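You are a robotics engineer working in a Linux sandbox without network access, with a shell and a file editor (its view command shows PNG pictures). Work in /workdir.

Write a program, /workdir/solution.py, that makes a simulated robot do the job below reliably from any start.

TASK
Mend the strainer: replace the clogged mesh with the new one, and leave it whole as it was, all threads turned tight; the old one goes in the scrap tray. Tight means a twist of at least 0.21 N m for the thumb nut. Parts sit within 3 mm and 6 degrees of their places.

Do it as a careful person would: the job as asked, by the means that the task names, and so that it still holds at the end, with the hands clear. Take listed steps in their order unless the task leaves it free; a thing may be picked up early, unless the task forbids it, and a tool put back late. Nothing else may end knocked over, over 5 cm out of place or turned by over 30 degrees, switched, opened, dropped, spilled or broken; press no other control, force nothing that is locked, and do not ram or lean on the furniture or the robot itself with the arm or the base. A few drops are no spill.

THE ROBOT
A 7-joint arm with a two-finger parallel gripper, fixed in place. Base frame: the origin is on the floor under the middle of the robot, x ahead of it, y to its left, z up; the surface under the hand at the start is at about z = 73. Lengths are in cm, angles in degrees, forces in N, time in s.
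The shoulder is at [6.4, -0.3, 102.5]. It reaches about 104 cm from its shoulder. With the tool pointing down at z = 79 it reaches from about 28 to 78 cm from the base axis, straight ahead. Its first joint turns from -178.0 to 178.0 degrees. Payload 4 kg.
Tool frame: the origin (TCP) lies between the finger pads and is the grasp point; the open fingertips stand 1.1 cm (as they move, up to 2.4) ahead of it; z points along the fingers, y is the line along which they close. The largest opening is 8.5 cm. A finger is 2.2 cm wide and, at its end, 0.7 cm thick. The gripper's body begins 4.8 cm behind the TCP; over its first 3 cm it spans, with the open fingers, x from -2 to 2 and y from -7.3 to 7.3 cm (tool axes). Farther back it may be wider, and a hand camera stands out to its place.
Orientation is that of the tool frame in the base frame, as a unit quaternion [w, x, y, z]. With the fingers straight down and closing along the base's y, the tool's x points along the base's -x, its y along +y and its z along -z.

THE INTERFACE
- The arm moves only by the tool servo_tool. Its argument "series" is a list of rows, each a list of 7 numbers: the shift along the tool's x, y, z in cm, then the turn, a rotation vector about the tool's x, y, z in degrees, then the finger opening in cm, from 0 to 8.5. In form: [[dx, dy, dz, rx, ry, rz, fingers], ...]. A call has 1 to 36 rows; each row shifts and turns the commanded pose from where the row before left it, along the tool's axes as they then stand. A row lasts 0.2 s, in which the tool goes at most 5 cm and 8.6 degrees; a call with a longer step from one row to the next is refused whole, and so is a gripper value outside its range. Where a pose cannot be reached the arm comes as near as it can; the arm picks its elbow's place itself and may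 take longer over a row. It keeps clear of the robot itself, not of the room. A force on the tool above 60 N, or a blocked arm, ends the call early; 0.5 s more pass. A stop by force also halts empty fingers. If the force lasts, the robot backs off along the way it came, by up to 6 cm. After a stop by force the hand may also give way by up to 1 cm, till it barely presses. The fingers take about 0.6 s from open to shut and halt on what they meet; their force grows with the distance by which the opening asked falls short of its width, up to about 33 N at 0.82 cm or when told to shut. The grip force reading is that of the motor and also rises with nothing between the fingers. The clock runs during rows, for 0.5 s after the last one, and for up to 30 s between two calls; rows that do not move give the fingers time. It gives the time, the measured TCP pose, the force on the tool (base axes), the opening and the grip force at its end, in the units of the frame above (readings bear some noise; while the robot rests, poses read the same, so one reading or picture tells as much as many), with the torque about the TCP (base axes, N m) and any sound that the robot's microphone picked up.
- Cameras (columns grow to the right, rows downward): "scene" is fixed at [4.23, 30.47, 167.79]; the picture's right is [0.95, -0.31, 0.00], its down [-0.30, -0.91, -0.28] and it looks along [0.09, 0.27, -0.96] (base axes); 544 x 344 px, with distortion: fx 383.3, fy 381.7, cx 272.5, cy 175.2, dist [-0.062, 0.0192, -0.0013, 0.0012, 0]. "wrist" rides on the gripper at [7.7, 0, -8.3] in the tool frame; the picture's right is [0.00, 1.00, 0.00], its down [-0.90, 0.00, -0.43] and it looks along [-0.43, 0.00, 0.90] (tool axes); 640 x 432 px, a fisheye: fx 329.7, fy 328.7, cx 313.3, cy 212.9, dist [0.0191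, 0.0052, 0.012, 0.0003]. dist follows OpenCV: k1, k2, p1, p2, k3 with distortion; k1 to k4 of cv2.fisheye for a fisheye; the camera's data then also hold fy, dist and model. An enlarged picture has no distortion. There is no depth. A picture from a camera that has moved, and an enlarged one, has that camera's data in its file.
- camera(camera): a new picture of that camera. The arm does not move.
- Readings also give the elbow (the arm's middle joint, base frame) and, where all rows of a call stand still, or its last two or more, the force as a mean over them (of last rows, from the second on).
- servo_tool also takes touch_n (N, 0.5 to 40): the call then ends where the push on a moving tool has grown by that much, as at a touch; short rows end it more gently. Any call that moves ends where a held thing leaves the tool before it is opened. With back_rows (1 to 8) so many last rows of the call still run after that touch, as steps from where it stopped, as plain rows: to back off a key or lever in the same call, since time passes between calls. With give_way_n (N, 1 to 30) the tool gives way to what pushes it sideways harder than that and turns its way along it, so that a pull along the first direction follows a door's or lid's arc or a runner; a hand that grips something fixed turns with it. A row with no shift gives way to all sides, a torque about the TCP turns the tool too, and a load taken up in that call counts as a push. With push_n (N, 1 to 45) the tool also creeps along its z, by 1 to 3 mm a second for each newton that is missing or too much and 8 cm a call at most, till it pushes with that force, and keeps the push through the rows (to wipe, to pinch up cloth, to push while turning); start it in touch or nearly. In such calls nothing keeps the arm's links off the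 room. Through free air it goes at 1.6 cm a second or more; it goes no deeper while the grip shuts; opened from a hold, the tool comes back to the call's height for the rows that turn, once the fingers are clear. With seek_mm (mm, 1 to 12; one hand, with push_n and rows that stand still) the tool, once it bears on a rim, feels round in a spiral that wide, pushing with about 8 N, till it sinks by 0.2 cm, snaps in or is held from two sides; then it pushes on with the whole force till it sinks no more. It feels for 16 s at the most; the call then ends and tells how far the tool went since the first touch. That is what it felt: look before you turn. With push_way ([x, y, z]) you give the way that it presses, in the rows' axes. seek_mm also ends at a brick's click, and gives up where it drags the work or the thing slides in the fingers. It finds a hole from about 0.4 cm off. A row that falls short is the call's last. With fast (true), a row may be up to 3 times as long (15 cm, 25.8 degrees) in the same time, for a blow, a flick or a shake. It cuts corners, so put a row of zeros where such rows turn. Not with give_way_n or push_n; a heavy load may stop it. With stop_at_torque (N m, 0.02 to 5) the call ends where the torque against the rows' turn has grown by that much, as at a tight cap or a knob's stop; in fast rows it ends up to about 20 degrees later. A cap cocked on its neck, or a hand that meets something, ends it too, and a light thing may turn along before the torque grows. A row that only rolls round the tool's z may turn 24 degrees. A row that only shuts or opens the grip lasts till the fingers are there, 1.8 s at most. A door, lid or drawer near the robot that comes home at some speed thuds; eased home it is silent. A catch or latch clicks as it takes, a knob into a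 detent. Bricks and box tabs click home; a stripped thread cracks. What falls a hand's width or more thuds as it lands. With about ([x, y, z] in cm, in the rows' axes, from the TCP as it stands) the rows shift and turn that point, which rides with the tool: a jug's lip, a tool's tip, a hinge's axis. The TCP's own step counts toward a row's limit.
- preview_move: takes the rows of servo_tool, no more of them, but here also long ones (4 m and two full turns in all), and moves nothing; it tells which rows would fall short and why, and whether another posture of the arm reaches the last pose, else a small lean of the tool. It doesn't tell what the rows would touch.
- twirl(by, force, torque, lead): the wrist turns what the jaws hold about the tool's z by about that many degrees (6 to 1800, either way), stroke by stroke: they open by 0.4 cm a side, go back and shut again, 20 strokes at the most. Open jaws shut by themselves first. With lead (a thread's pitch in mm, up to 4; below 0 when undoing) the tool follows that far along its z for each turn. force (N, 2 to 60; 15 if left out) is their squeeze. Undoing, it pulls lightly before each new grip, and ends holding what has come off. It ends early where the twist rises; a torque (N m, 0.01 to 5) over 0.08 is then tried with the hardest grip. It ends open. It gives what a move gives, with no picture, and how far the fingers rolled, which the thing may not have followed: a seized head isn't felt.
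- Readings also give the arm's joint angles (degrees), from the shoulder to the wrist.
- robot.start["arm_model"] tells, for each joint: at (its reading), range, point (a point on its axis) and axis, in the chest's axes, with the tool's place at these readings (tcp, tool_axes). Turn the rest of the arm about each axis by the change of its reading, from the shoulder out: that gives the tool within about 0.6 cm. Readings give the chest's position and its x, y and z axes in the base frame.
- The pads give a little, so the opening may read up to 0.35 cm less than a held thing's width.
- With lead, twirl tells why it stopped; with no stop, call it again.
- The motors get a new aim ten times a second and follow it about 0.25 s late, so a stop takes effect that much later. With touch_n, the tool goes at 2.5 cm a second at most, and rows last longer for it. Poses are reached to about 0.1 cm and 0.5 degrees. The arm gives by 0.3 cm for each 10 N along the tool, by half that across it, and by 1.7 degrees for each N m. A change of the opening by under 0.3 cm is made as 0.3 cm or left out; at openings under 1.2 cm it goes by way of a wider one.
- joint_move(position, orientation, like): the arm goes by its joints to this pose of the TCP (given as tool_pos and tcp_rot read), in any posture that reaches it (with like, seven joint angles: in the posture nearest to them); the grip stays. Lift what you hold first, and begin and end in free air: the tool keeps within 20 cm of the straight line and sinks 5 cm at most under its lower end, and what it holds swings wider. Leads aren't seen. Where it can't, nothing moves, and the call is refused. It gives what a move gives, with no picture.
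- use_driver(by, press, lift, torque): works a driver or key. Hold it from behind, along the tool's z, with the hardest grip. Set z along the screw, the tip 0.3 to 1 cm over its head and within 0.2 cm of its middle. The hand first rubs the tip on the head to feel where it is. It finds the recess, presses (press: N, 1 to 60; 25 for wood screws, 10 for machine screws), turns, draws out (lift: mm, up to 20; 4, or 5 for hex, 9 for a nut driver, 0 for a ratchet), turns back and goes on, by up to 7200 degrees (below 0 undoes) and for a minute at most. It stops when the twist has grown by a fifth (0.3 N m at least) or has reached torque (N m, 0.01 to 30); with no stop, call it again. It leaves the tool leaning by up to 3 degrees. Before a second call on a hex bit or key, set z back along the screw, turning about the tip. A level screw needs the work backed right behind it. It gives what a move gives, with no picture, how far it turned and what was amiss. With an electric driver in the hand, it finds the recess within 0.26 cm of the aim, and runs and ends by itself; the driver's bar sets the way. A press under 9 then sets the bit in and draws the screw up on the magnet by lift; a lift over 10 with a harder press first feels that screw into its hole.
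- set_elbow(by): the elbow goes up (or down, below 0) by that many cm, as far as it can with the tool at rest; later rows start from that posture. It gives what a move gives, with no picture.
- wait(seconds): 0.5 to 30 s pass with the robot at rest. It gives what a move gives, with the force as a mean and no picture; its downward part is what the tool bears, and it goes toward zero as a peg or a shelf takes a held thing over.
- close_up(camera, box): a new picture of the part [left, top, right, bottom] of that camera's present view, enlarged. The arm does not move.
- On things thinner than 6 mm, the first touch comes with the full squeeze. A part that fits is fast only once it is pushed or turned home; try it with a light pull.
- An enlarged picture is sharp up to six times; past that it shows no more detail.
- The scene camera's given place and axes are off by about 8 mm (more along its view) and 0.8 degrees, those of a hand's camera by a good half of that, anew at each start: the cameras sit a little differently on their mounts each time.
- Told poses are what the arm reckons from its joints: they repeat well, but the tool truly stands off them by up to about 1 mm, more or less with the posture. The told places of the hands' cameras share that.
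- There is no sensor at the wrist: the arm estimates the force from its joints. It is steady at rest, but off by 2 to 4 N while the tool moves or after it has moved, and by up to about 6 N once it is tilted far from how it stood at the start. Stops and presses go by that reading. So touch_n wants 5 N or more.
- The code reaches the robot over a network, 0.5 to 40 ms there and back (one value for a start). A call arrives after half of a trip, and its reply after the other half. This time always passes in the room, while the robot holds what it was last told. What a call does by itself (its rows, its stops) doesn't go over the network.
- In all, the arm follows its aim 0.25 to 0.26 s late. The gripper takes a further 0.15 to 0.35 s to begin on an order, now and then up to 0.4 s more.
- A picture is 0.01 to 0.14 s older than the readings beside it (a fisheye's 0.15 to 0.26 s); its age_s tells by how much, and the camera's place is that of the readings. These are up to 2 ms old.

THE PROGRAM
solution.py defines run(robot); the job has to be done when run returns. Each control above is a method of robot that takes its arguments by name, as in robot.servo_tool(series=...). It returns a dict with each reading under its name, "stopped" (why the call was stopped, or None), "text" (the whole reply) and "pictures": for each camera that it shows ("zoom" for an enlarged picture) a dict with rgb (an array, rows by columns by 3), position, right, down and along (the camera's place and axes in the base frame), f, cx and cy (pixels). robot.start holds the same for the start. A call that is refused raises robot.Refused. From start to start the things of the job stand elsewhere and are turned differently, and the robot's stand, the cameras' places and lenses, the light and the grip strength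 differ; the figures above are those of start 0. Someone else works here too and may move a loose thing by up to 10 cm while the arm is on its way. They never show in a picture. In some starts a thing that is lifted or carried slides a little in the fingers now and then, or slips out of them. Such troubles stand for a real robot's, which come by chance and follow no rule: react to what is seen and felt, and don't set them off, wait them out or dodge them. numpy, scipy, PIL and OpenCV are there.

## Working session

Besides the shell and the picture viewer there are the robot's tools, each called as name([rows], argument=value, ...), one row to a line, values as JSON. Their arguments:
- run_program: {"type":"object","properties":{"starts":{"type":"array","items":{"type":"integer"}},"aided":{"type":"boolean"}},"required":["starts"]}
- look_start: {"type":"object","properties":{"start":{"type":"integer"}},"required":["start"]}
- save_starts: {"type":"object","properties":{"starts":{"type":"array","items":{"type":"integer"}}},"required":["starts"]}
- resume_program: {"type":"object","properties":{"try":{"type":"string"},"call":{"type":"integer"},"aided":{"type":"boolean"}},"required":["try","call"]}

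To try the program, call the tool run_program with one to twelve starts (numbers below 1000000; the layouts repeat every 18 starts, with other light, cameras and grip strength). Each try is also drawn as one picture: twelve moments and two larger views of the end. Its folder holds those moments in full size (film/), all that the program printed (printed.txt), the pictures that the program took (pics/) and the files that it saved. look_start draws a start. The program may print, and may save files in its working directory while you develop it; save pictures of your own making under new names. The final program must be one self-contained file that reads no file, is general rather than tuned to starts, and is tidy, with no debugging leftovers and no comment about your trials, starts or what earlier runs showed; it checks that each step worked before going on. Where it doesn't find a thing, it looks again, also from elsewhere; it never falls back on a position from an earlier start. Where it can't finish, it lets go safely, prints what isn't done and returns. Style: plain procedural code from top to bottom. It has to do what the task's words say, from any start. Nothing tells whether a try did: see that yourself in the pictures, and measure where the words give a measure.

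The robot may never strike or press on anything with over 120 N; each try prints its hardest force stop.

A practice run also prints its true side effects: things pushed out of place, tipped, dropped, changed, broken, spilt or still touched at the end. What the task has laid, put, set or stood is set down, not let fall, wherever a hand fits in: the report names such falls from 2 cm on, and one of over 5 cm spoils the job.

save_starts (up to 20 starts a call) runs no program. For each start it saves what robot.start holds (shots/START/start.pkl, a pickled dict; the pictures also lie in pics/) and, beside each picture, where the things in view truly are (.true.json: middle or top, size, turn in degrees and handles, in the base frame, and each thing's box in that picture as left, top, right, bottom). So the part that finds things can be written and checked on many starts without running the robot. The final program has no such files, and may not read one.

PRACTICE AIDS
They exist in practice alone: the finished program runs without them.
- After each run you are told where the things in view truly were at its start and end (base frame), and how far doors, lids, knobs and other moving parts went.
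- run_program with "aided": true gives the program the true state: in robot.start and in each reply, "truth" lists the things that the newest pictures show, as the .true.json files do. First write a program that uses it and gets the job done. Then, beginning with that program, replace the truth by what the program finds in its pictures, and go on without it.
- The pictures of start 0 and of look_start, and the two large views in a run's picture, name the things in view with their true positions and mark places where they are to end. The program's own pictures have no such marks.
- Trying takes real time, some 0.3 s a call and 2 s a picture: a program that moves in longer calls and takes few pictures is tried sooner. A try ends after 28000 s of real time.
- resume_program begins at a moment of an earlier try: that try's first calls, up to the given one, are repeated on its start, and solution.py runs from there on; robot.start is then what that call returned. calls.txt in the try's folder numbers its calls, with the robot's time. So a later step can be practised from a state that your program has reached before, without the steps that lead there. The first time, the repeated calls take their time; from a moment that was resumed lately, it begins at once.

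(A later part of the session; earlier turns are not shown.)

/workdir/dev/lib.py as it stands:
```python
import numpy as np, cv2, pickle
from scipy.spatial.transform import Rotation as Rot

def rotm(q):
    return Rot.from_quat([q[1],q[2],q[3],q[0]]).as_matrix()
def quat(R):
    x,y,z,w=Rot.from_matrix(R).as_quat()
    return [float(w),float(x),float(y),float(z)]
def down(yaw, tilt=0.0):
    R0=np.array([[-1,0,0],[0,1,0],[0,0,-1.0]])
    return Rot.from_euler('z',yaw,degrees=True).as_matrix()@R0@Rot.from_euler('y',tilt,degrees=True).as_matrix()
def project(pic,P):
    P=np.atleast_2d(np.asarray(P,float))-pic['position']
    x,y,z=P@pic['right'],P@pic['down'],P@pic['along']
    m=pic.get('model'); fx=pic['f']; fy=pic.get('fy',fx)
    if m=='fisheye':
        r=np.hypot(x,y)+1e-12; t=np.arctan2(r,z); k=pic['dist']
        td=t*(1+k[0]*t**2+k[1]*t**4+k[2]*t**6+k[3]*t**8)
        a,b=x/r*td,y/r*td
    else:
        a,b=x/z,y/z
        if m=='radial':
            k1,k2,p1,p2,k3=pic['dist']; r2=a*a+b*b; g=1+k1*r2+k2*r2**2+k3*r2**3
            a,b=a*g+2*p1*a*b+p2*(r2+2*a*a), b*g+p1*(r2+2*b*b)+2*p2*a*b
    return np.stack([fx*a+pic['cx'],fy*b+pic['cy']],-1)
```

run_program(starts=[0,1,2,3,4,5], aided=true)

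```text
start 0: the program ran to its end; ended at 575 s after 44 calls; force stops 0; side effects: none; picture: runs/009_start0/film.png
truly, at the start (base frame, cm): new mesh middle [0.7, 54.4, 76.1], turned -81.0 degrees; mesh retainer middle [7.0, 62.1, 83.7], turned 0.0 degrees; strainer cover middle [7.0, 62.1, 80.7], turned 0.0 degrees; thumb nut middle [7.0, 62.1, 86.1], turned 0.0 degrees; clogged mesh middle [7.0, 62.1, 79.9], turned 0.0 degrees; scrap top [25.0, 58.4, 73.4], turned 28.0 degrees
truly, at the end (base frame, cm): new mesh middle [0.7, 54.4, 76.1], turned -81.0 degrees; strainer cover middle [7.0, 62.1, 80.7], turned 0.0 degrees; thumb nut middle [7.0, 62.1, 86.9], turned 91.0 degrees; clogged mesh middle [7.0, 62.1, 79.9], turned 0.0 degrees; scrap top [25.0, 58.4, 73.4], turned 28.0 degrees; scrap tray middle [25.0, 58.4, 74.1], turned 28.0 degrees; leaflet middle [17.7, 87.7, 86.3], turned -9.0 degrees; neck seal middle [-29.5, 57.6, 73.6], turned 0.0 degrees; pump head middle [-32.7, 72.1, 74.3], turned -90.0 degrees
lost thumb nutNone

start 1: the program ran to its end; ended at 360 s after 122 calls; force stops 0; side effects: none; picture: runs/009_start1/film.png
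truly, at the start (base frame, cm): new mesh middle [52.6, 59.8, 76.1], turned 152.0 degrees; mesh retainer middle [52.4, 42.5, 83.7], turned -45.0 degrees; strainer cover middle [52.4, 42.5, 80.7], turned -45.0 degrees; thumb nut middle [52.4, 42.5, 86.1], turned -45.0 degrees; clogged mesh middle [52.4, 42.5, 79.9], turned -45.0 degrees; scrap top [54.8, 26.2, 73.4], turned -58.0 degrees
truly, at the end (base frame, cm): new mesh middle [48.6, 64.2, 76.1], turned 152.0 degrees; mesh retainer middle [36.2, 27.8, 73.7], turned -45.0 degrees; strainer cover middle [34.3, 47.6, 77.7], turned -28.0 degrees; thumb nut middle [40.2, 38.2, 73.8], turned -6.0 degrees; clogged mesh middle [55.0, 26.2, 76.5], turned -29.0 degrees; scrap top [54.8, 26.2, 73.4], turned -58.0 degrees; leaflet middle [67.1, 67.4, 86.3], turned -43.0 degrees; pump head middle [31.4, 77.7, 74.3], turned -135.0 degrees; neck seal middle [23.4, 65.1, 73.6], turned -45.0 degrees; scrap tray middle [54.8, 26.2, 74.1], turned -58.0 degrees; screw collar middle [23.8, 74.0, 74.8], turned 135.0 degrees; ball rest middle [16.0, 68.3, 73.4], turned 135.0 degrees
lost new meshNone

start 2: the program ran to its end; ended at 498 s after 172 calls; force stops 0; side effects: none; picture: runs/009_start2/film.png
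truly, at the start (base frame, cm): new mesh middle [45.3, -3.4, 76.1], turned -23.0 degrees; strainer cover middle [57.1, -12.0, 80.7], turned -90.0 degrees; thumb nut middle [57.1, -12.0, 86.1], turned -90.0 degrees; clogged mesh middle [57.1, -12.0, 79.9], turned -90.0 degrees; scrap top [53.2, -26.4, 73.4], turned -70.0 degrees; neck seal middle [52.6, 24.5, 73.6], turned -90.0 degrees; valve ball middle [49.6, 32.0, 74.3], turned -90.0 degrees; screw collar middle [59.1, 30.5, 74.8], turned 90.0 degrees; ball rest middle [49.6, 32.0, 73.4], turned 90.0 degrees; pump head middle [67.1, 27.7, 74.3], turned -180.0 degrees
truly, at the end (base frame, cm): new mesh middle [57.1, -11.9, 79.9], turned 151.0 degrees; mesh retainer middle [57.1, -11.9, 83.7], turned -21.0 degrees; strainer cover middle [57.1, -11.9, 80.7], turned -39.0 degrees; thumb nut middle [60.0, 35.5, 74.6], turned 99.0 degrees; clogged mesh middle [53.3, -26.3, 76.5], turned -77.0 degrees; scrap top [53.2, -26.4, 73.4], turned -70.0 degrees; scrap tray middle [53.2, -26.4, 74.1], turned -70.0 degrees; leaflet middle [85.5, -16.3, 86.3], turned -94.0 degrees; neck seal middle [52.6, 24.5, 73.6], turned -90.0 degrees; pump head middle [67.1, 27.7, 74.3], turned -180.0 degrees

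start 3: the program ran to its end; ended at 518 s after 44 calls; force stops 0; side effects: none; picture: runs/009_start3/film.png
truly, at the start (base frame, cm): new mesh middle [44.2, -2.0, 76.1], turned -126.0 degrees; strainer cover middle [62.1, -12.0, 80.7], turned -90.0 degrees; thumb nut middle [62.1, -12.0, 86.1], turned -90.0 degrees; clogged mesh middle [62.1, -12.0, 79.9], turned -90.0 degrees; scrap top [56.4, -32.0, 73.4], turned -119.0 degrees; neck seal middle [57.6, 24.5, 73.6], turned -90.0 degrees; valve ball middle [54.6, 32.0, 74.3], turned -90.0 degrees; ball rest middle [54.6, 32.0, 73.4], turned 90.0 degrees; screw collar middle [64.1, 30.5, 74.8], turned 90.0 degrees; pump head middle [72.1, 27.7, 74.3], turned -180.0 degrees
truly, at the end (base frame, cm): new mesh middle [44.2, -2.0, 76.1], turned -126.0 degrees; strainer cover middle [62.1, -12.0, 80.7], turned -90.0 degrees; thumb nut middle [62.1, -12.0, 86.9], turned 13.0 degrees; clogged mesh middle [62.1, -12.0, 79.9], turned -90.0 degrees; scrap top [56.4, -32.0, 73.4], turned -119.0 degrees; leaflet middle [85.8, -11.2, 86.3], turned -79.0 degrees; scrap tray middle [56.4, -32.0, 74.1], turned -119.0 degrees; neck seal middle [57.6, 24.5, 73.6], turned -90.0 degrees; pump head middle [72.1, 27.7, 74.3], turned -180.0 degrees
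lost thumb nutNone

start 4: the program ran to its end; ended at 306 s after 55 calls; force stops 0; side effects: none; picture: runs/009_start4/film.png
truly, at the start (base frame, cm): new mesh middle [38.8, 48.7, 76.1], turned 16.0 degrees; mesh retainer middle [52.4, 42.5, 83.7], turned -45.0 degrees; strainer cover middle [52.4, 42.5, 80.7], turned -45.0 degrees; thumb nut middle [52.4, 42.5, 86.1], turned -45.0 degrees; clogged mesh middle [52.4, 42.5, 79.9], turned -45.0 degrees; scrap top [62.3, 24.4, 73.4], turned -78.0 degrees; neck seal middle [23.4, 65.1, 73.6], turned -45.0 degrees
truly, at the end (base frame, cm): new mesh middle [38.8, 48.7, 76.1], turned 16.0 degrees; mesh retainer middle [52.4, 42.5, 83.7], turned -45.0 degrees; strainer cover middle [52.4, 42.5, 80.7], turned -46.0 degrees; thumb nut middle [42.9, 33.7, 73.8], turned -152.0 degrees; clogged mesh middle [52.4, 42.5, 79.9], turned -45.0 degrees; scrap top [62.3, 24.4, 73.4], turned -78.0 degrees; leaflet middle [68.5, 57.8, 86.3], turned -40.0 degrees; scrap tray middle [62.3, 24.4, 74.1], turned -78.0 degrees; neck seal middle [23.4, 65.1, 73.6], turned -45.0 degrees
lost strainer coverstopped in row 5: the held thing left the tool; the commanded pose is now the measured one

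start 5: the program ran to its end; ended at 657 s after 175 calls; force stops 0; side effects: none; picture: runs/009_start5/film.png
truly, at the start (base frame, cm): new mesh middle [68.3, -15.7, 76.1], turned 34.0 degrees; strainer cover middle [62.1, -7.0, 80.7], turned -90.0 degrees; thumb nut middle [62.1, -7.0, 86.1], turned -90.0 degrees; clogged mesh middle [62.1, -7.0, 79.9], turned -90.0 degrees; scrap top [63.6, -30.6, 73.4], turned -93.0 degrees
truly, at the end (base frame, cm): new mesh middle [62.1, -7.0, 79.9], turned -21.0 degrees; strainer cover middle [62.1, -7.0, 80.7], turned -127.0 degrees; thumb nut middle [62.1, -7.0, 86.1], turned -102.0 degrees; clogged mesh middle [63.7, -30.6, 76.5], turned -161.0 degrees; scrap top [63.6, -30.6, 73.4], turned -93.0 degrees; leaflet middle [86.8, -16.3, 86.3], turned -97.0 degrees; scrap tray middle [63.6, -30.6, 74.1], turned -93.0 degrees; pump head middle [72.1, 32.7, 74.3], turned -180.0 degrees
```

```bash
cd /workdir; ls runs; ls runs/$(ls runs | tail -1)
```

```text
002_start10
003_start10
004_start10
005_start10
006_start10
007_start10
008_start10
009_start0
009_start1
009_start2
009_start3
009_start4
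009_start5
calls.txt
film
film.png
log.txt
pics
printed.txt
shots.pkl
solution.py
```

```bash
cd /workdir; f(){ sed 's/the force on the tool changed by as much as was asked.*got/TOUCH/; s/M\[[^ ]* //; s/ T\[[^ ]*//; s/ O\[[^ ]*//;s/ R\[[^ ]*//'; }; echo S0; grep -A1 -E "twirl|87\.  \]" runs/009_start0/log.txt | grep -v '^--' | f | cut -c1-230; echo S3; grep -A1 -E "twirl" runs/009_start3/log.txt | grep -v '^--'| f | cut -c1-230;  echo S4; tail -22 runs/009_start4/log.txt | f | cut -c1-200
```

```text
S0
== twirl t 108.2 [7.01, 62.06, 88.27] F [0.4, -2.3, -0.2] gap 4.81 0.0 q7 157.9  {'fingers rolled': -810.0, 'strokes': 6}
       N[7.0,62.1,86.4]/89.0/0 C[7.0,62.1,80.7]/0.0/0
== twirl t 180.3 [7.03, 62.12, 88.49] F [-0.1, -0.7, -1.6] gap 4.81 0.1 q7 157.5  {'fingers rolled': -720.0, 'strokes': 5}
       N[7.0,62.1,86.7]/88.0/0 C[7.0,62.1,80.7]/0.0/0
== twirl t 253.6 [7.0, 62.11, 88.78] F [0.3, -0.9, 0.7] gap 4.81 0.0 q7 157.3  {'fingers rolled': -720.0, 'strokes': 5}
       N[7.0,62.1,86.9]/88.0/0 C[7.0,62.1,80.7]/0.0/0
== twirl t 336.9 [6.98, 62.1, 89.03] F [0.9, -0.4, -0.8] gap 4.81 0.1 q7 -56.7  {'fingers rolled': -488.0, 'strokes': 8}
       N[7.0,62.1,86.9]/91.0/0 C[7.0,62.1,80.7]/0.0/0
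== twirl t 413.3 [6.89, 62.04, 89.33] F [-0.5, -1.5, -0.1] gap 4.81 0.1 q7 -62.5  {'fingers rolled': -537.0, 'strokes': 8}
       N[7.0,62.1,86.9]/91.0/0 C[7.0,62.1,80.7]/0.0/0
== twirl t 492.9 [6.96, 62.12, 89.63] F [0.1, -0.5, 0.4] gap 4.81 0.1 q7 20.0  {'fingers rolled': -515.0, 'strokes': 9}
       N[7.0,62.1,86.9]/91.0/0 C[7.0,62.1,80.7]/0.0/0
== twirl t 565.5 [6.95, 62.1, 89.79] F [-1.1, -0.7, -0.8] gap 4.81 0.1 q7 -58.7  {'fingers rolled': -275.0, 'strokes': 7}
       N[7.0,62.1,86.9]/91.0/0 C[7.0,62.1,80.7]/0.0/0
== twirl t 568.8 [6.97, 62.23, 90.24] F [-0.7, -1.0, 0.1] gap 0.0 27.0 q7 -58.4 the grip shut on nothing {'fingers rolled': 0.0, 'strokes': 0}
       N[7.0,62.1,86.9]/91.0/0 C[7.0,62.1,80.7]/0.0/0
S3
== twirl t 108.7 [62.2, -11.99, 88.09] F [-0.6, -0.9, -3.2] gap 4.67 0.1 q7 165.4  {'fingers rolled': -820.0, 'strokes': 6}
       N[62.1,-12.0,86.4]/11.0/0 C[62.1,-12.0,80.7]/-90.0/0
== twirl t 181.1 [62.15, -11.97, 88.47] F [-0.4, -1.2, -1.2] gap 4.67 0.1 q7 167.0  {'fingers rolled': -720.0, 'strokes': 5}
       N[62.1,-12.0,86.7]/11.0/0 C[62.1,-12.0,80.7]/-90.0/0
== twirl t 254.2 [62.14, -11.98, 88.72] F [-2.5, -2.2, 0.6] gap 4.74 0.1 q7 167.7  {'fingers rolled': -720.0, 'strokes': 5}
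       N[62.1,-12.0,86.9]/12.0/0 C[62.1,-12.0,80.7]/-90.0/0
== twirl t 317.9 [62.11, -11.97, 89.0] F [-0.7, 0.7, 0.6] gap 4.74 0.0 q7 169.6  {'fingers rolled': -541.0, 'strokes': 5}
       N[62.1,-12.0,86.9]/14.0/0 C[62.1,-12.0,80.7]/-90.0/0
== twirl t 381.9 [62.06, -11.98, 89.28] F [-1.4, 0.2, -1.0] gap 4.74 0.2 q7 168.9  {'fingers rolled': -541.0, 'strokes': 5}
       N[62.1,-12.0,86.9]/14.0/0 C[62.1,-12.0,80.7]/-90.0/0
== twirl t 446.2 [62.17, -12.0, 89.53] F [-1.4, 1.1, 0.0] gap 4.74 0.1 q7 168.5  {'fingers rolled': -541.0, 'strokes': 5}
       N[62.1,-12.0,86.9]/14.0/0 C[62.1,-12.0,80.7]/-90.0/0
== twirl t 508.4 [62.08, -12.03, 89.78] F [0.0, 0.3, -1.3] gap 4.67 0.1 q7 170.2  {'fingers rolled': -541.0, 'strokes': 5}
       N[62.1,-12.0,86.9]/14.0/0 C[62.1,-12.0,80.7]/-90.0/0
== twirl t 512.0 [62.1, -12.03, 90.09] F [1.0, 0.7, -0.2] gap 0.0 31.9 q7 169.9 the jaws are shut, and hold nothing {'fingers rolled': 0.0, 'strokes': 0}
       N[62.1,-12.0,86.9]/14.0/0 C[62.1,-12.0,80.7]/-90.0/0
S4
== go [42.81 33.72 92.  ] t 292.1 [42.81, 33.71, 91.99] F [1.1, -1.3, 0.9] gap 5.48 0.1 q7 148.3  
       N[42.9,33.7,73.8]/-152.0/0 C[52.4,42.5,80.7]/-45.0/0
   shot put thumb nut N[42.9,33.7,73.8]/-152.0/0 C[52.4,42.5,80.7]/-45.0/0
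== go [42.81 33.72 92.  ] t 293.3 [42.82, 33.71, 91.98] F [1.1, -1.3, 1.0] gap 8.48 0.0 q7 148.3  
       N[42.9,33.7,73.8]/-152.0/0 C[52.4,42.5,80.7]/-45.0/0
== go [52.4 42.5 92. ] t 296.6 [52.43, 42.5, 91.99] F [0.3, -0.1, 0.9] gap 8.48 0.1 q7 67.4  
       N[42.9,33.7,73.8]/-152.0/0 C[52.4,42.5,80.7]/-45.0/0
   shot far strainer cover N[42.9,33.7,73.8]/-152.0/0 C[52.4,42.5,80.7]/-45.0/0
== go [52.4 42.5 89.3] t 297.8 [52.38, 42.5, 89.27] F [0.5, -0.8, 1.7] gap 7.8 0.0 q7 67.7  
       N[42.9,33.7,73.8]/-152.0/0 C[52.4,42.5,80.7]/-45.0/0
   zoom near strainer cover N[42.9,33.7,73.8]/-152.0/0 C[52.4,42.5,80.7]/-45.0/0
== go [52.4 42.5 85. ] t 300.1 [52.39, 42.48, 84.91] F [0.9, -0.3, 2.4] gap 7.8 0.0 q7 69.0  
       N[42.9,33.7,73.8]/-152.0/0 C[52.4,42.5,80.7]/-45.0/0
== grip t 302.2 [52.4, 42.48, 84.95] F [0.8, -0.8, 2.2] gap 5.59 34.8 q7 69.0  
       N[42.9,33.7,73.8]/-152.0/0 C[52.4,42.5,80.7]/-45.0/0
   zoom grip strainer cover N[42.9,33.7,73.8]/-152.0/0 C[52.4,42.5,80.7]/-45.0/0
== go [52.4 42.5 97.5] t 303.4 [52.39, 42.51, 89.1] F [0.8, -0.2, 0.7] gap 4.48 0.0 q7 68.1 stopped in row 5: the held thing left the tool; the commanded pose is now the measured one {'stopped in row 
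       N[42.9,33.7,73.8]/-152.0/0 C[52.4,42.5,80.7]/-46.0/0
== sync t 303.4 [52.39, 42.51, 89.1] F [0.8, -0.2, 0.7] gap 4.48 0.0 q7 68.1 stopped in row 5: the held thing left the tool; the commanded pose is now the measured one {'stopped in row 5': 'the held t
       N[42.9,33.7,73.8]/-152.0/0 C[52.4,42.5,80.7]/-46.0/0
   shot lost N[42.9,33.7,73.8]/-152.0/0 C[52.4,42.5,80.7]/-46.0/0
   shot lost N[42.9,33.7,73.8]/-152.0/0 C[52.4,42.5,80.7]/-46.0/0
```

```bash
cd /workdir; f(){ sed 's/the force on the tool changed by as much as was asked.*got/TOUCH/; s/ T\[[^ ]*//; s/ O\[[^ ]*//;s/ R\[[^ ]*//; s/ C\[[^ ]*//'; }; echo S1; grep -A22 "shot put clogged" runs/009_start1/log.txt | f | cut -c1-150; echo S2; grep -A42 "shot far thumb" runs/009_start2/log.txt | f | sed 's/M\[[^ ]*//' | cut -c1-200; echo S5;  grep -E "twirl" runs/009_start5/log.txt | cut -c1-220
```

```text
S1
   shot put clogged mesh N[40.2,38.2,73.8]/-6.0/0 M[52.6,59.8,76.1]/152.0/0
== go [54.8 26.2 92. ] t 332.6 [54.8, 26.25, 92.0] F [-0.2, 0.7, -0.1] gap 8.51 0.1 q7 122.3  
       N[40.2,38.2,73.8]/-6.0/0 M[52.6,59.8,76.1]/152.0/0
== go [52.6 59.8 92. ] t 335.7 [52.97, 52.86, 91.99] F [0.7, 1.2, -1.3] gap 8.51 0.1 q7 95.5  {'out of reach, approached as far as the arm can': 'row 
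       N[40.2,38.2,73.8]/-6.0/0 M[52.6,59.8,76.1]/152.0/0
   shot far new mesh N[40.2,38.2,73.8]/-6.0/0 M[52.6,59.8,76.1]/152.0/0
== go [52.6 59.8 83.2] t 337.4 [53.02, 52.9, 83.15] F [0.1, -0.6, 0.0] gap 6.03 0.0 q7 97.7  
       N[40.2,38.2,73.8]/-6.0/0 M[48.6,64.2,76.1]/152.0/0
   zoom near new mesh N[40.2,38.2,73.8]/-6.0/0 M[48.6,64.2,76.1]/152.0/0
== go [52.6 59.8 92. ] t 338.7 [52.98, 52.9, 91.92] F [-0.2, -0.4, -1.2] gap 8.51 0.0 q7 95.6  
       N[40.2,38.2,73.8]/-6.0/0 M[48.6,64.2,76.1]/152.0/0
== go [48.6 64.2 92. ] t 341.3 [50.11, 55.6, 91.9] F [0.1, -0.8, -1.0] gap 8.51 0.1 q7 94.9  {'out of reach, approached as far as the arm can': 'row 2
       N[40.2,38.2,73.8]/-6.0/0 M[48.6,64.2,76.1]/152.0/0
   shot far new mesh N[40.2,38.2,73.8]/-6.0/0 M[48.6,64.2,76.1]/152.0/0
== go [48.6 64.2 83.2] t 343.0 [50.16, 55.7, 83.09] F [0.7, -0.7, -0.3] gap 6.03 0.0 q7 98.5  
       N[40.2,38.2,73.8]/-6.0/0 M[48.6,64.2,76.1]/152.0/0
   zoom near new mesh N[40.2,38.2,73.8]/-6.0/0 M[48.6,64.2,76.1]/152.0/0
== go [48.6 64.2 79.2] t 345.1 [50.24, 55.69, 79.09] F [0.4, -1.4, -1.0] gap 6.03 0.1 q7 98.9  
       N[40.2,38.2,73.8]/-6.0/0 M[48.6,64.2,76.1]/152.0/0
== grip t 346.4 [50.24, 55.69, 79.09] F [0.5, -1.3, -1.3] gap 3.26 0.1 q7 98.9  
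       N[40.2,38.2,73.8]/-6.0/0 M[48.6,64.2,76.1]/152.0/0
   shot miss new mesh N[40.2,38.2,73.8]/-6.0/0 M[48.6,64.2,76.1]/152.0/0
== go [48.6 64.2 92. ] t 348.1 [50.2, 55.56, 91.91] F [-0.8, -0.1, -0.9] gap 8.51 0.1 q7 95.6  
S2
   shot far thumb nut N[41.1,-14.4,73.8]/102.0/0 
== go [ 41.1 -14.4  78.6] t 452.7 [41.06, -14.23, 78.59] F [-1.1, 0.1, 0.1] gap 5.48 0.2 q7 77.1  
       N[36.1,-20.1,73.8]/108.0/0 
   zoom near thumb nut N[36.1,-20.1,73.8]/108.0/0 
== go [ 41.1 -14.4  92. ] t 454.1 [41.1, -14.17, 92.0] F [-0.1, -0.4, -1.1] gap 8.48 0.1 q7 82.7  
       N[36.1,-20.1,73.8]/108.0/0 
== go [ 36.1 -20.1  92. ] t 455.4 [36.07, -19.95, 92.02] F [1.2, 0.1, -0.9] gap 8.48 0.1 q7 85.6  
       N[36.1,-20.1,73.8]/108.0/0 
   shot far thumb nut N[36.1,-20.1,73.8]/108.0/0 
== go [ 36.1 -20.1  78.6] t 457.1 [36.14, -19.93, 78.58] F [-1.8, -1.2, 0.3] gap 5.48 0.0 q7 80.4  
       N[36.1,-20.1,73.8]/108.0/0 
   zoom near thumb nut N[36.1,-20.1,73.8]/108.0/0 
== go [ 36.1  -20.1   75.65] t 458.9 [36.13, -19.96, 75.64] F [-0.5, -0.3, -0.1] gap 5.48 0.0 q7 79.4  
       N[36.1,-20.1,73.8]/108.0/0 
== grip t 460.4 [36.14, -19.97, 75.63] F [-1.1, 0.1, 0.2] gap 3.16 36.2 q7 79.4  
       N[36.0,-20.1,73.8]/108.0/0 
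   zoom grip thumb nut N[36.0,-20.1,73.8]/108.0/0 
== go [ 36.1 -20.1  91.5] t 464.6 [36.1, -19.94, 91.51] F [-0.5, -1.0, -3.2] gap 3.16 35.3 q7 85.0  
       N[36.0,-20.0,89.7]/108.0/0 
   zoom held thumb nut N[36.0,-20.0,89.7]/108.0/0 
== go [ 57.1 -12.   91.5] t 467.5 [57.05, -11.71, 91.48] F [-0.6, -1.8, -2.3] gap 3.16 36.0 q7 80.7  
       N[57.0,-11.8,89.6]/128.0/0 
   zoom ins thumb nut N[57.0,-11.8,89.6]/128.0/0 
== go [ 57.15 -11.91  89.6 ] t 469.1 [57.14, -11.68, 89.61] F [-0.8, -1.6, -0.1] gap 3.16 35.9 q7 80.3  
       N[57.1,-11.8,87.8]/128.0/0 
== go [ 57.15 -11.91  88.1 ] t 472.0 [57.21, -11.6, 88.9] F [-0.5, 0.0, 0.0] gap 3.16 35.4 q7 80.0 stopped in row 12: TOUCH"}
       N[57.1,-11.7,87.1]/128.0/1 
== twirl t 497.1 [56.98, -11.61, 88.69] F [-0.4, -0.5, -0.9] gap 0.0 26.6 q7 -14.4 the grip shut on nothing {'heard': 'thud', 'fingers rolled': 290.0, 'strokes': 2}
       N[60.0,35.5,74.6]/99.0/90 
== go [ 57.1 -12.   92. ] t 498.3 [57.08, -12.04, 92.06] F [-0.8, -2.3, -2.6] gap 5.04 0.1 q7 -14.3  
       N[60.0,35.5,74.6]/99.0/90 
   zoom end N[60.0,35.5,74.6]/99.0/90 
S5
== twirl t 107.5 [62.16, -7.0, 88.12] F [1.2, -2.7, 1.9] gap 4.77 0.0 q7 163.9  {'fingers rolled': -820.0, 'strokes': 6}
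== twirl t 179.7 [62.07, -7.0, 88.37] F [-1.3, 0.3, 2.8] gap 4.77 0.0 q7 165.7  {'fingers rolled': -720.0, 'strokes': 5}
== twirl t 249.4 [62.09, -7.06, 89.25] F [-0.2, 1.3, -0.6] gap 3.15 36.3 q7 166.1 it has come off its thread and is still held {'fingers rolled': -720.0, 'strokes': 5}
== twirl t 541.2 [62.16, -6.99, 88.37] F [2.7, 1.7, 1.0] gap 4.71 0.2 q7 -165.2  {'fingers rolled': 1000.0, 'strokes': 6}
== twirl t 602.6 [62.13, -6.99, 88.17] F [-0.1, 0.1, -0.8] gap 4.64 0.1 q7 -165.6  {'fingers rolled': 720.0, 'strokes': 5}
== twirl t 656.1 [62.1, -7.03, 88.07] F [1.1, -0.7, 0.6] gap 4.71 0.1 q7 -41.8 the twist at the wrist rose to the torque asked for {'fingers rolled': 450.0, 'strokes': 5}
```

```bash
cd /workdir; grep -n twirl runs/009_start0/calls.txt runs/009_start3/calls.txt | tr '\n' ' '; cat dev/lib.py dev/explore_head.py > solution.py
cat >> solution.py <<'EOF'
def yaw(r):
    R=rotm(r['tcp_rot']);return np.degrees(np.arctan2(-R[1,0],-R[0,0]))
def rep(robot,r,tag):
    t=[t for t in r['truth'] if t['name']=='thumb nut'][0]
    R=rotm(r['tcp_rot'])
    print(tag,'yaw %.1f'%yaw(r),r['tool_pos'],'lean %.1f'%np.degrees(np.arccos(-R[2,2])),'tz',r['torque'][2],'F',r['wrist_force'],'gap',r['finger_gap'],'nut',t['yaw'],t['centre'][2],t['tilt'],r['stopped'] or '',r.get('heard',''))
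def run(robot):
    rep(robot,robot.start,'start')
    rep(robot,robot.servo_tool(series=[[0,0,0,0,0,20,4.8]]*8),'back')
    rep(robot,robot.servo_tool(series=[[0,0,0,0,0,0,0]]*2),'grip')
    for i in range(14):
        rep(robot,robot.servo_tool(series=[[0,0,-0.004,0,0,-10,0]]),'-10')
    for i in range(8):
        rep(robot,robot.servo_tool(series=[[0,0,-0.08,0,0,0,0]]),'up')
EOF
```

```text
runs/009_start0/calls.txt:24:24 108.2 s twirl runs/009_start0/calls.txt:26:26 180.3 s twirl runs/009_start0/calls.txt:28:28 253.6 s twirl runs/009_start0/calls.txt:30:30 336.9 s twirl runs/009_start0/calls.txt:32:32 413.3 s twirl runs/009_start0/calls.txt:34:34 492.9 s twirl runs/009_start0/calls.txt:36:36 565.5 s twirl runs/009_start0/calls.txt:38:38 568.8 s twirl runs/009_start3/calls.txt:24:24 108.7 s twirl runs/009_start3/calls.txt:26:26 181.1 s twirl runs/009_start3/calls.txt:28:28 254.2 s twirl runs/009_start3/calls.txt:30:30 317.9 s twirl runs/009_start3/calls.txt:32:32 381.9 s twirl runs/009_start3/calls.txt:34:34 446.2 s twirl runs/009_start3/calls.txt:36:36 508.4 s twirl runs/009_start3/calls.txt:38:38 512.0 s twirl 
```

resume_program(try="009_start0", call=29, aided=true)

```text
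start 0: the program ran to its end; ended at 278 s after 24 calls; force stops 0; side effects: os nut is still touched; picture: runs/010_start0/film.png
truly, at the start (base frame, cm): new mesh middle [0.7, 54.4, 76.1], turned -81.0 degrees; mesh retainer middle [7.0, 62.1, 83.7], turned 0.0 degrees; strainer cover middle [7.0, 62.1, 80.7], turned 0.0 degrees; thumb nut middle [7.0, 62.1, 86.1], turned 0.0 degrees; clogged mesh middle [7.0, 62.1, 79.9], turned 0.0 degrees; scrap top [25.0, 58.4, 73.4], turned 28.0 degrees
truly, at the end (base frame, cm): new mesh middle [0.7, 54.4, 76.1], turned -81.0 degrees; strainer cover middle [7.0, 62.1, 80.7], turned 0.0 degrees; thumb nut middle [7.0, 62.1, 87.5], turned 91.0 degrees; clogged mesh middle [7.0, 62.1, 79.9], turned 0.0 degrees; scrap top [25.0, 58.4, 73.4], turned 28.0 degrees; scrap tray middle [25.0, 58.4, 74.1], turned 28.0 degrees; leaflet middle [17.7, 87.7, 86.3], turned -9.0 degrees; neck seal middle [-29.5, 57.6, 73.6], turned 0.0 degrees; pump head middle [-32.7, 72.1, 74.3], turned -90.0 degrees; screw collar middle [-35.5, 64.1, 74.8], turned 180.0 degrees
start yaw 88.1 [6.95, 62.04, 88.75] lean 0.3 tz -0.02 F [0.0, -1.0, 0.5] gap 4.81 nut 88.0 86.9 0  
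back yaw -72.0 [6.97, 62.17, 88.8] lean 0.1 tz -0.07 F [0.1, -0.9, -0.3] gap 4.81 nut 88.0 86.9 0  
grip yaw -71.6 [7.0, 62.12, 88.76] lean 0.1 tz 0.04 F [-0.3, -1.1, 0.6] gap 3.13 nut 89.0 86.9 0  
-10 yaw -62.3 [6.99, 62.08, 88.76] lean 0.3 tz -0.3 F [-0.8, -0.9, 0.1] gap 3.2 nut 91.0 86.9 0  
-10 yaw -52.1 [7.02, 62.06, 88.75] lean 0.3 tz -0.29 F [-0.6, -1.2, -0.2] gap 3.15 nut 91.0 86.9 0  
-10 yaw -42.6 [7.02, 62.05, 88.75] lean 0.2 tz -0.51 F [-0.3, -1.0, -0.7] gap 3.13 nut 91.0 86.9 0  
-10 yaw -32.5 [7.04, 62.05, 88.74] lean 0.1 tz -0.36 F [1.5, -1.5, 0.2] gap 3.2 nut 91.0 86.9 0  
-10 yaw -22.0 [6.95, 62.1, 88.75] lean 0.2 tz -0.27 F [-1.7, -0.6, -1.0] gap 3.15 nut 91.0 86.9 0  
-10 yaw -12.7 [7.16, 62.07, 88.77] lean 0.0 tz -0.46 F [3.1, 0.0, -0.3] gap 3.13 nut 91.0 86.9 0  
-10 yaw -2.3 [6.9, 62.1, 88.76] lean 0.3 tz -0.31 F [1.2, -0.1, 0.0] gap 3.2 nut 91.0 86.9 0  
-10 yaw 8.0 [6.89, 62.08, 88.76] lean 0.5 tz -0.25 F [-0.6, 0.0, -0.1] gap 3.15 nut 91.0 86.9 0  
-10 yaw 17.2 [7.06, 62.09, 88.78] lean 0.1 tz -0.52 F [-0.1, -0.2, 0.3] gap 3.13 nut 91.0 86.9 0  
-10 yaw 27.5 [6.94, 62.09, 88.75] lean 0.1 tz -0.27 F [-0.9, -1.5, -1.3] gap 3.2 nut 91.0 86.9 0  
-10 yaw 37.9 [6.95, 62.09, 88.75] lean 0.3 tz -0.24 F [-0.1, -1.2, -0.1] gap 3.15 nut 91.0 86.9 0  
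-10 yaw 47.1 [6.96, 62.09, 88.75] lean 0.1 tz -0.42 F [-0.7, -1.4, 1.1] gap 3.13 nut 91.0 86.9 0  
-10 yaw 57.7 [6.96, 62.08, 88.74] lean 0.1 tz -0.51 F [0.4, -1.2, 0.3] gap 3.2 nut 91.0 86.9 0  
-10 yaw 67.8 [6.96, 62.08, 88.74] lean 0.2 tz -0.17 F [-0.5, -1.4, -0.3] gap 3.15 nut 91.0 86.9 0  
up yaw 67.8 [6.97, 62.08, 88.75] lean 0.2 tz -0.02 F [-0.3, -1.6, 0.0] gap 3.15 nut 91.0 86.9 0  
up yaw 68.0 [6.99, 62.13, 88.94] lean 0.2 tz -0.05 F [-1.0, -0.5, -0.8] gap 3.15 nut 91.0 87.1 0  
up yaw 68.0 [6.99, 62.12, 88.98] lean 0.1 tz -0.05 F [-0.4, -1.1, -0.7] gap 3.15 nut 91.0 87.1 0  
up yaw 68.0 [7.0, 62.09, 89.08] lean 0.2 tz -0.07 F [-0.4, -1.7, -0.4] gap 3.15 nut 91.0 87.2 0  
up yaw 68.0 [7.02, 62.12, 89.18] lean 0.2 tz -0.06 F [-0.7, -1.7, -0.5] gap 3.15 nut 91.0 87.3 0  
up yaw 68.0 [7.02, 62.12, 89.19] lean 0.2 tz -0.06 F [-0.5, -1.8, -0.6] gap 3.15 nut 91.0 87.3 0  
up yaw 68.0 [6.99, 62.1, 89.28] lean 0.2 tz -0.05 F [-0.4, -1.9, -1.0] gap 3.15 nut 91.0 87.4 0  
up yaw 68.0 [6.99, 62.1, 89.39] lean 0.2 tz -0.06 F [-0.7, -1.8, -0.9] gap 3.15 nut 91.0 87.5 0
```

```bash
cd /workdir; d=$(ls -d runs/* | tail -1); head -c 1400 $d/printed.txt
```

```text
start yaw 88.1 [6.95, 62.04, 88.75] lean 0.3 tz -0.02 F [0.0, -1.0, 0.5] gap 4.81 nut 88.0 86.9 0  
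back yaw -72.0 [6.97, 62.17, 88.8] lean 0.1 tz -0.07 F [0.1, -0.9, -0.3] gap 4.81 nut 88.0 86.9 0  
grip yaw -71.6 [7.0, 62.12, 88.76] lean 0.1 tz 0.04 F [-0.3, -1.1, 0.6] gap 3.13 nut 89.0 86.9 0  
-10 yaw -62.3 [6.99, 62.08, 88.76] lean 0.3 tz -0.3 F [-0.8, -0.9, 0.1] gap 3.2 nut 91.0 86.9 0  
-10 yaw -52.1 [7.02, 62.06, 88.75] lean 0.3 tz -0.29 F [-0.6, -1.2, -0.2] gap 3.15 nut 91.0 86.9 0  
-10 yaw -42.6 [7.02, 62.05, 88.75] lean 0.2 tz -0.51 F [-0.3, -1.0, -0.7] gap 3.13 nut 91.0 86.9 0  
-10 yaw -32.5 [7.04, 62.05, 88.74] lean 0.1 tz -0.36 F [1.5, -1.5, 0.2] gap 3.2 nut 91.0 86.9 0  
-10 yaw -22.0 [6.95, 62.1, 88.75] lean 0.2 tz -0.27 F [-1.7, -0.6, -1.0] gap 3.15 nut 91.0 86.9 0  
-10 yaw -12.7 [7.16, 62.07, 88.77] lean 0.0 tz -0.46 F [3.1, 0.0, -0.3] gap 3.13 nut 91.0 86.9 0  
-10 yaw -2.3 [6.9, 62.1, 88.76] lean 0.3 tz -0.31 F [1.2, -0.1, 0.0] gap 3.2 nut 91.0 86.9 0  
-10 yaw 8.0 [6.89, 62.08, 88.76] lean 0.5 tz -0.25 F [-0.6, 0.0, -0.1] gap 3.15 nut 91.0 86.9 0  
-10 yaw 17.2 [7.06, 62.09, 88.78] lean 0.1 tz -0.52 F [-0.1, -0.2, 0.3] gap 3.13 nut 91.0 86.9 0  
-10 yaw 27.5 [6.94, 62.09, 88.75] lean 0.1 tz -0.27 F [-0.9, -1.5, -1.3] gap 3.2 nut 91.0 86.9 0  
-10 yaw 37.9 [6.95, 62.09, 88.75] lean 0.3 tz -0.24 F [-0.1, -1.2, -0.1] gap 3.15 nut 91.0 86.9 0  
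-10 yaw 47.1 
```

```bash
cd /workdir; cat > dev/sheet.py <<'EOF'
import sys,pickle,cv2,numpy as np,re
def sheet(items,out,cols,size):
    ims=[]
    for name,im in items:
        s=size/max(im.shape[:2]);im=cv2.resize(np.ascontiguousarray(im),None,fx=s,fy=s,interpolation=cv2.INTER_AREA)
        cv2.putText(im,name,(3,12),0,0.4,(0,255,0),1);ims.append(im)
    H=max(i.shape[0] for i in ims);W=max(i.shape[1] for i in ims)
    g=np.zeros(((len(ims)+cols-1)//cols*H,cols*W,3),np.uint8)
    for k,im in enumerate(ims): g[k//cols*H:k//cols*H+im.shape[0],k%cols*W:k%cols*W+im.shape[1]]=im
    cv2.imwrite(out,g[...,::-1])
if __name__=='__main__':
    pat=sys.argv[1];items=[]
    for d in sys.argv[4:]:
        for s in pickle.load(open(d+'/shots.pkl','rb')):
            if re.search(pat,s['tag']+('_'+s['pic'].get('model','zoom'))): items.append((d.split('_')[-1]+' '+s['tag'],s['pic']['rgb']))
    sheet(items,'dev/m.png',int(sys.argv[2]),int(sys.argv[3]));print(len(items))
EOF
python3 dev/sheet.py '^cal' 9 190 runs/009_start*; cp dev/m.png dev/m1.png;  python3 dev/sheet.py '^overview_fish' 3 560 runs/009_start*
```

```text
36
6
```

View /workdir/dev/m1.png

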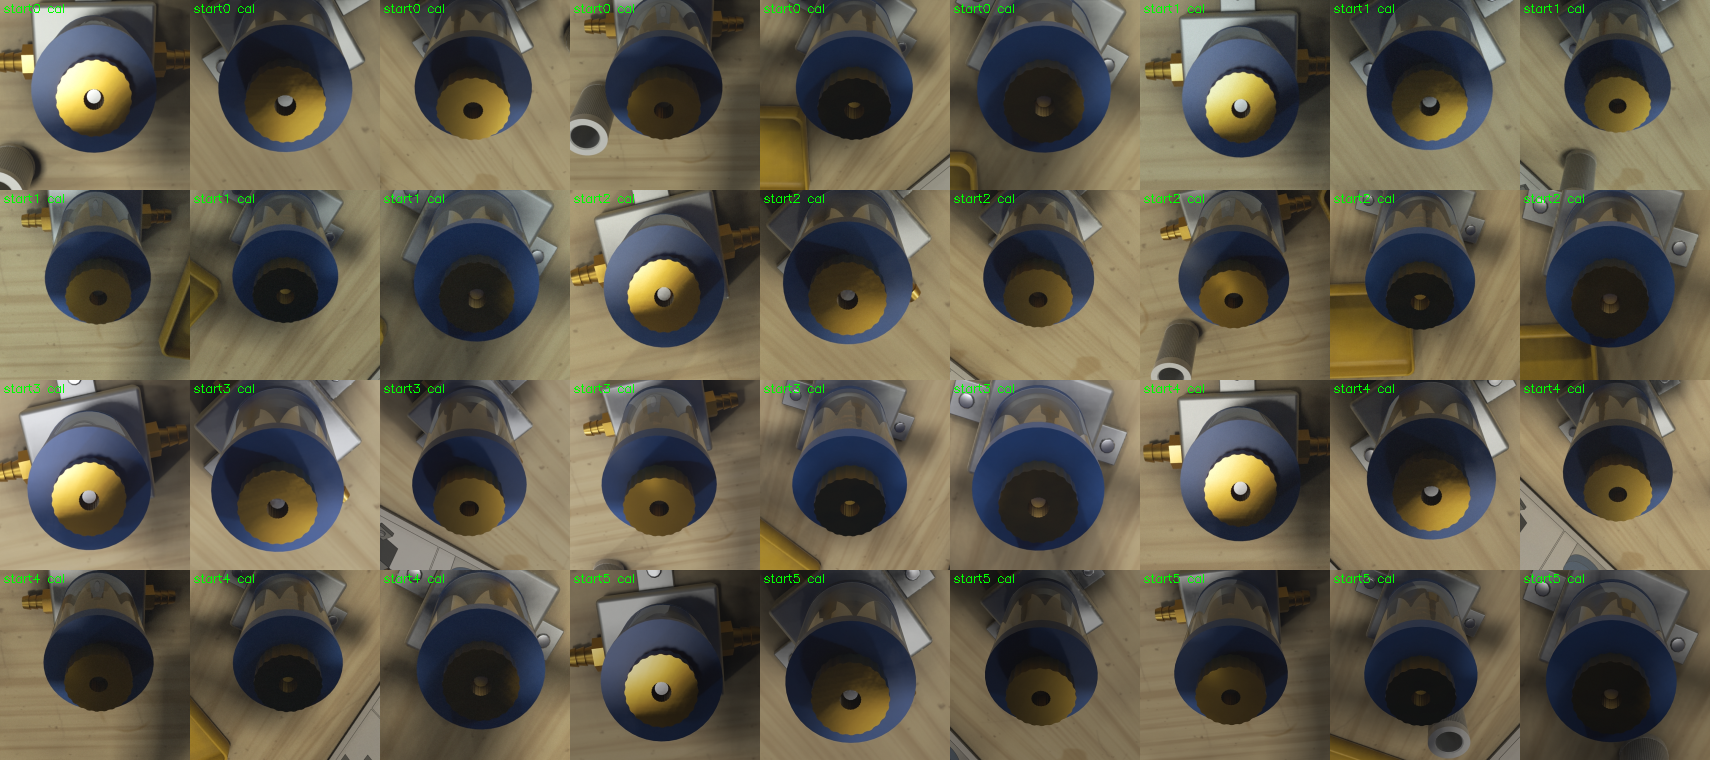

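View /workdir/dev/m.png

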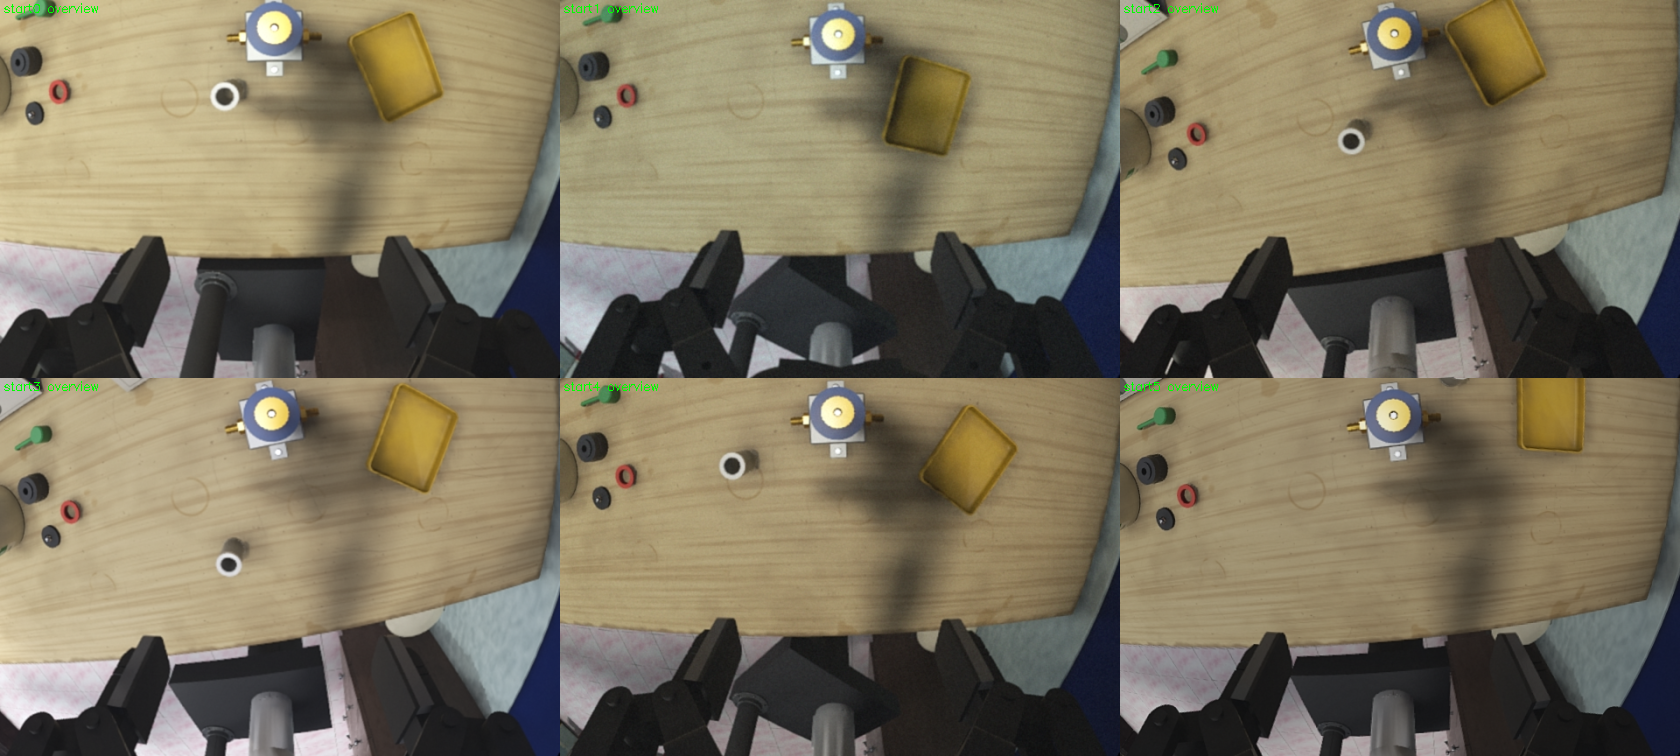

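```bash
cd /workdir; python3 dev/sheet.py '^(near|held|ins|in |end)' 8 215 runs/009_start2 runs/009_start5
```

```text
48
```

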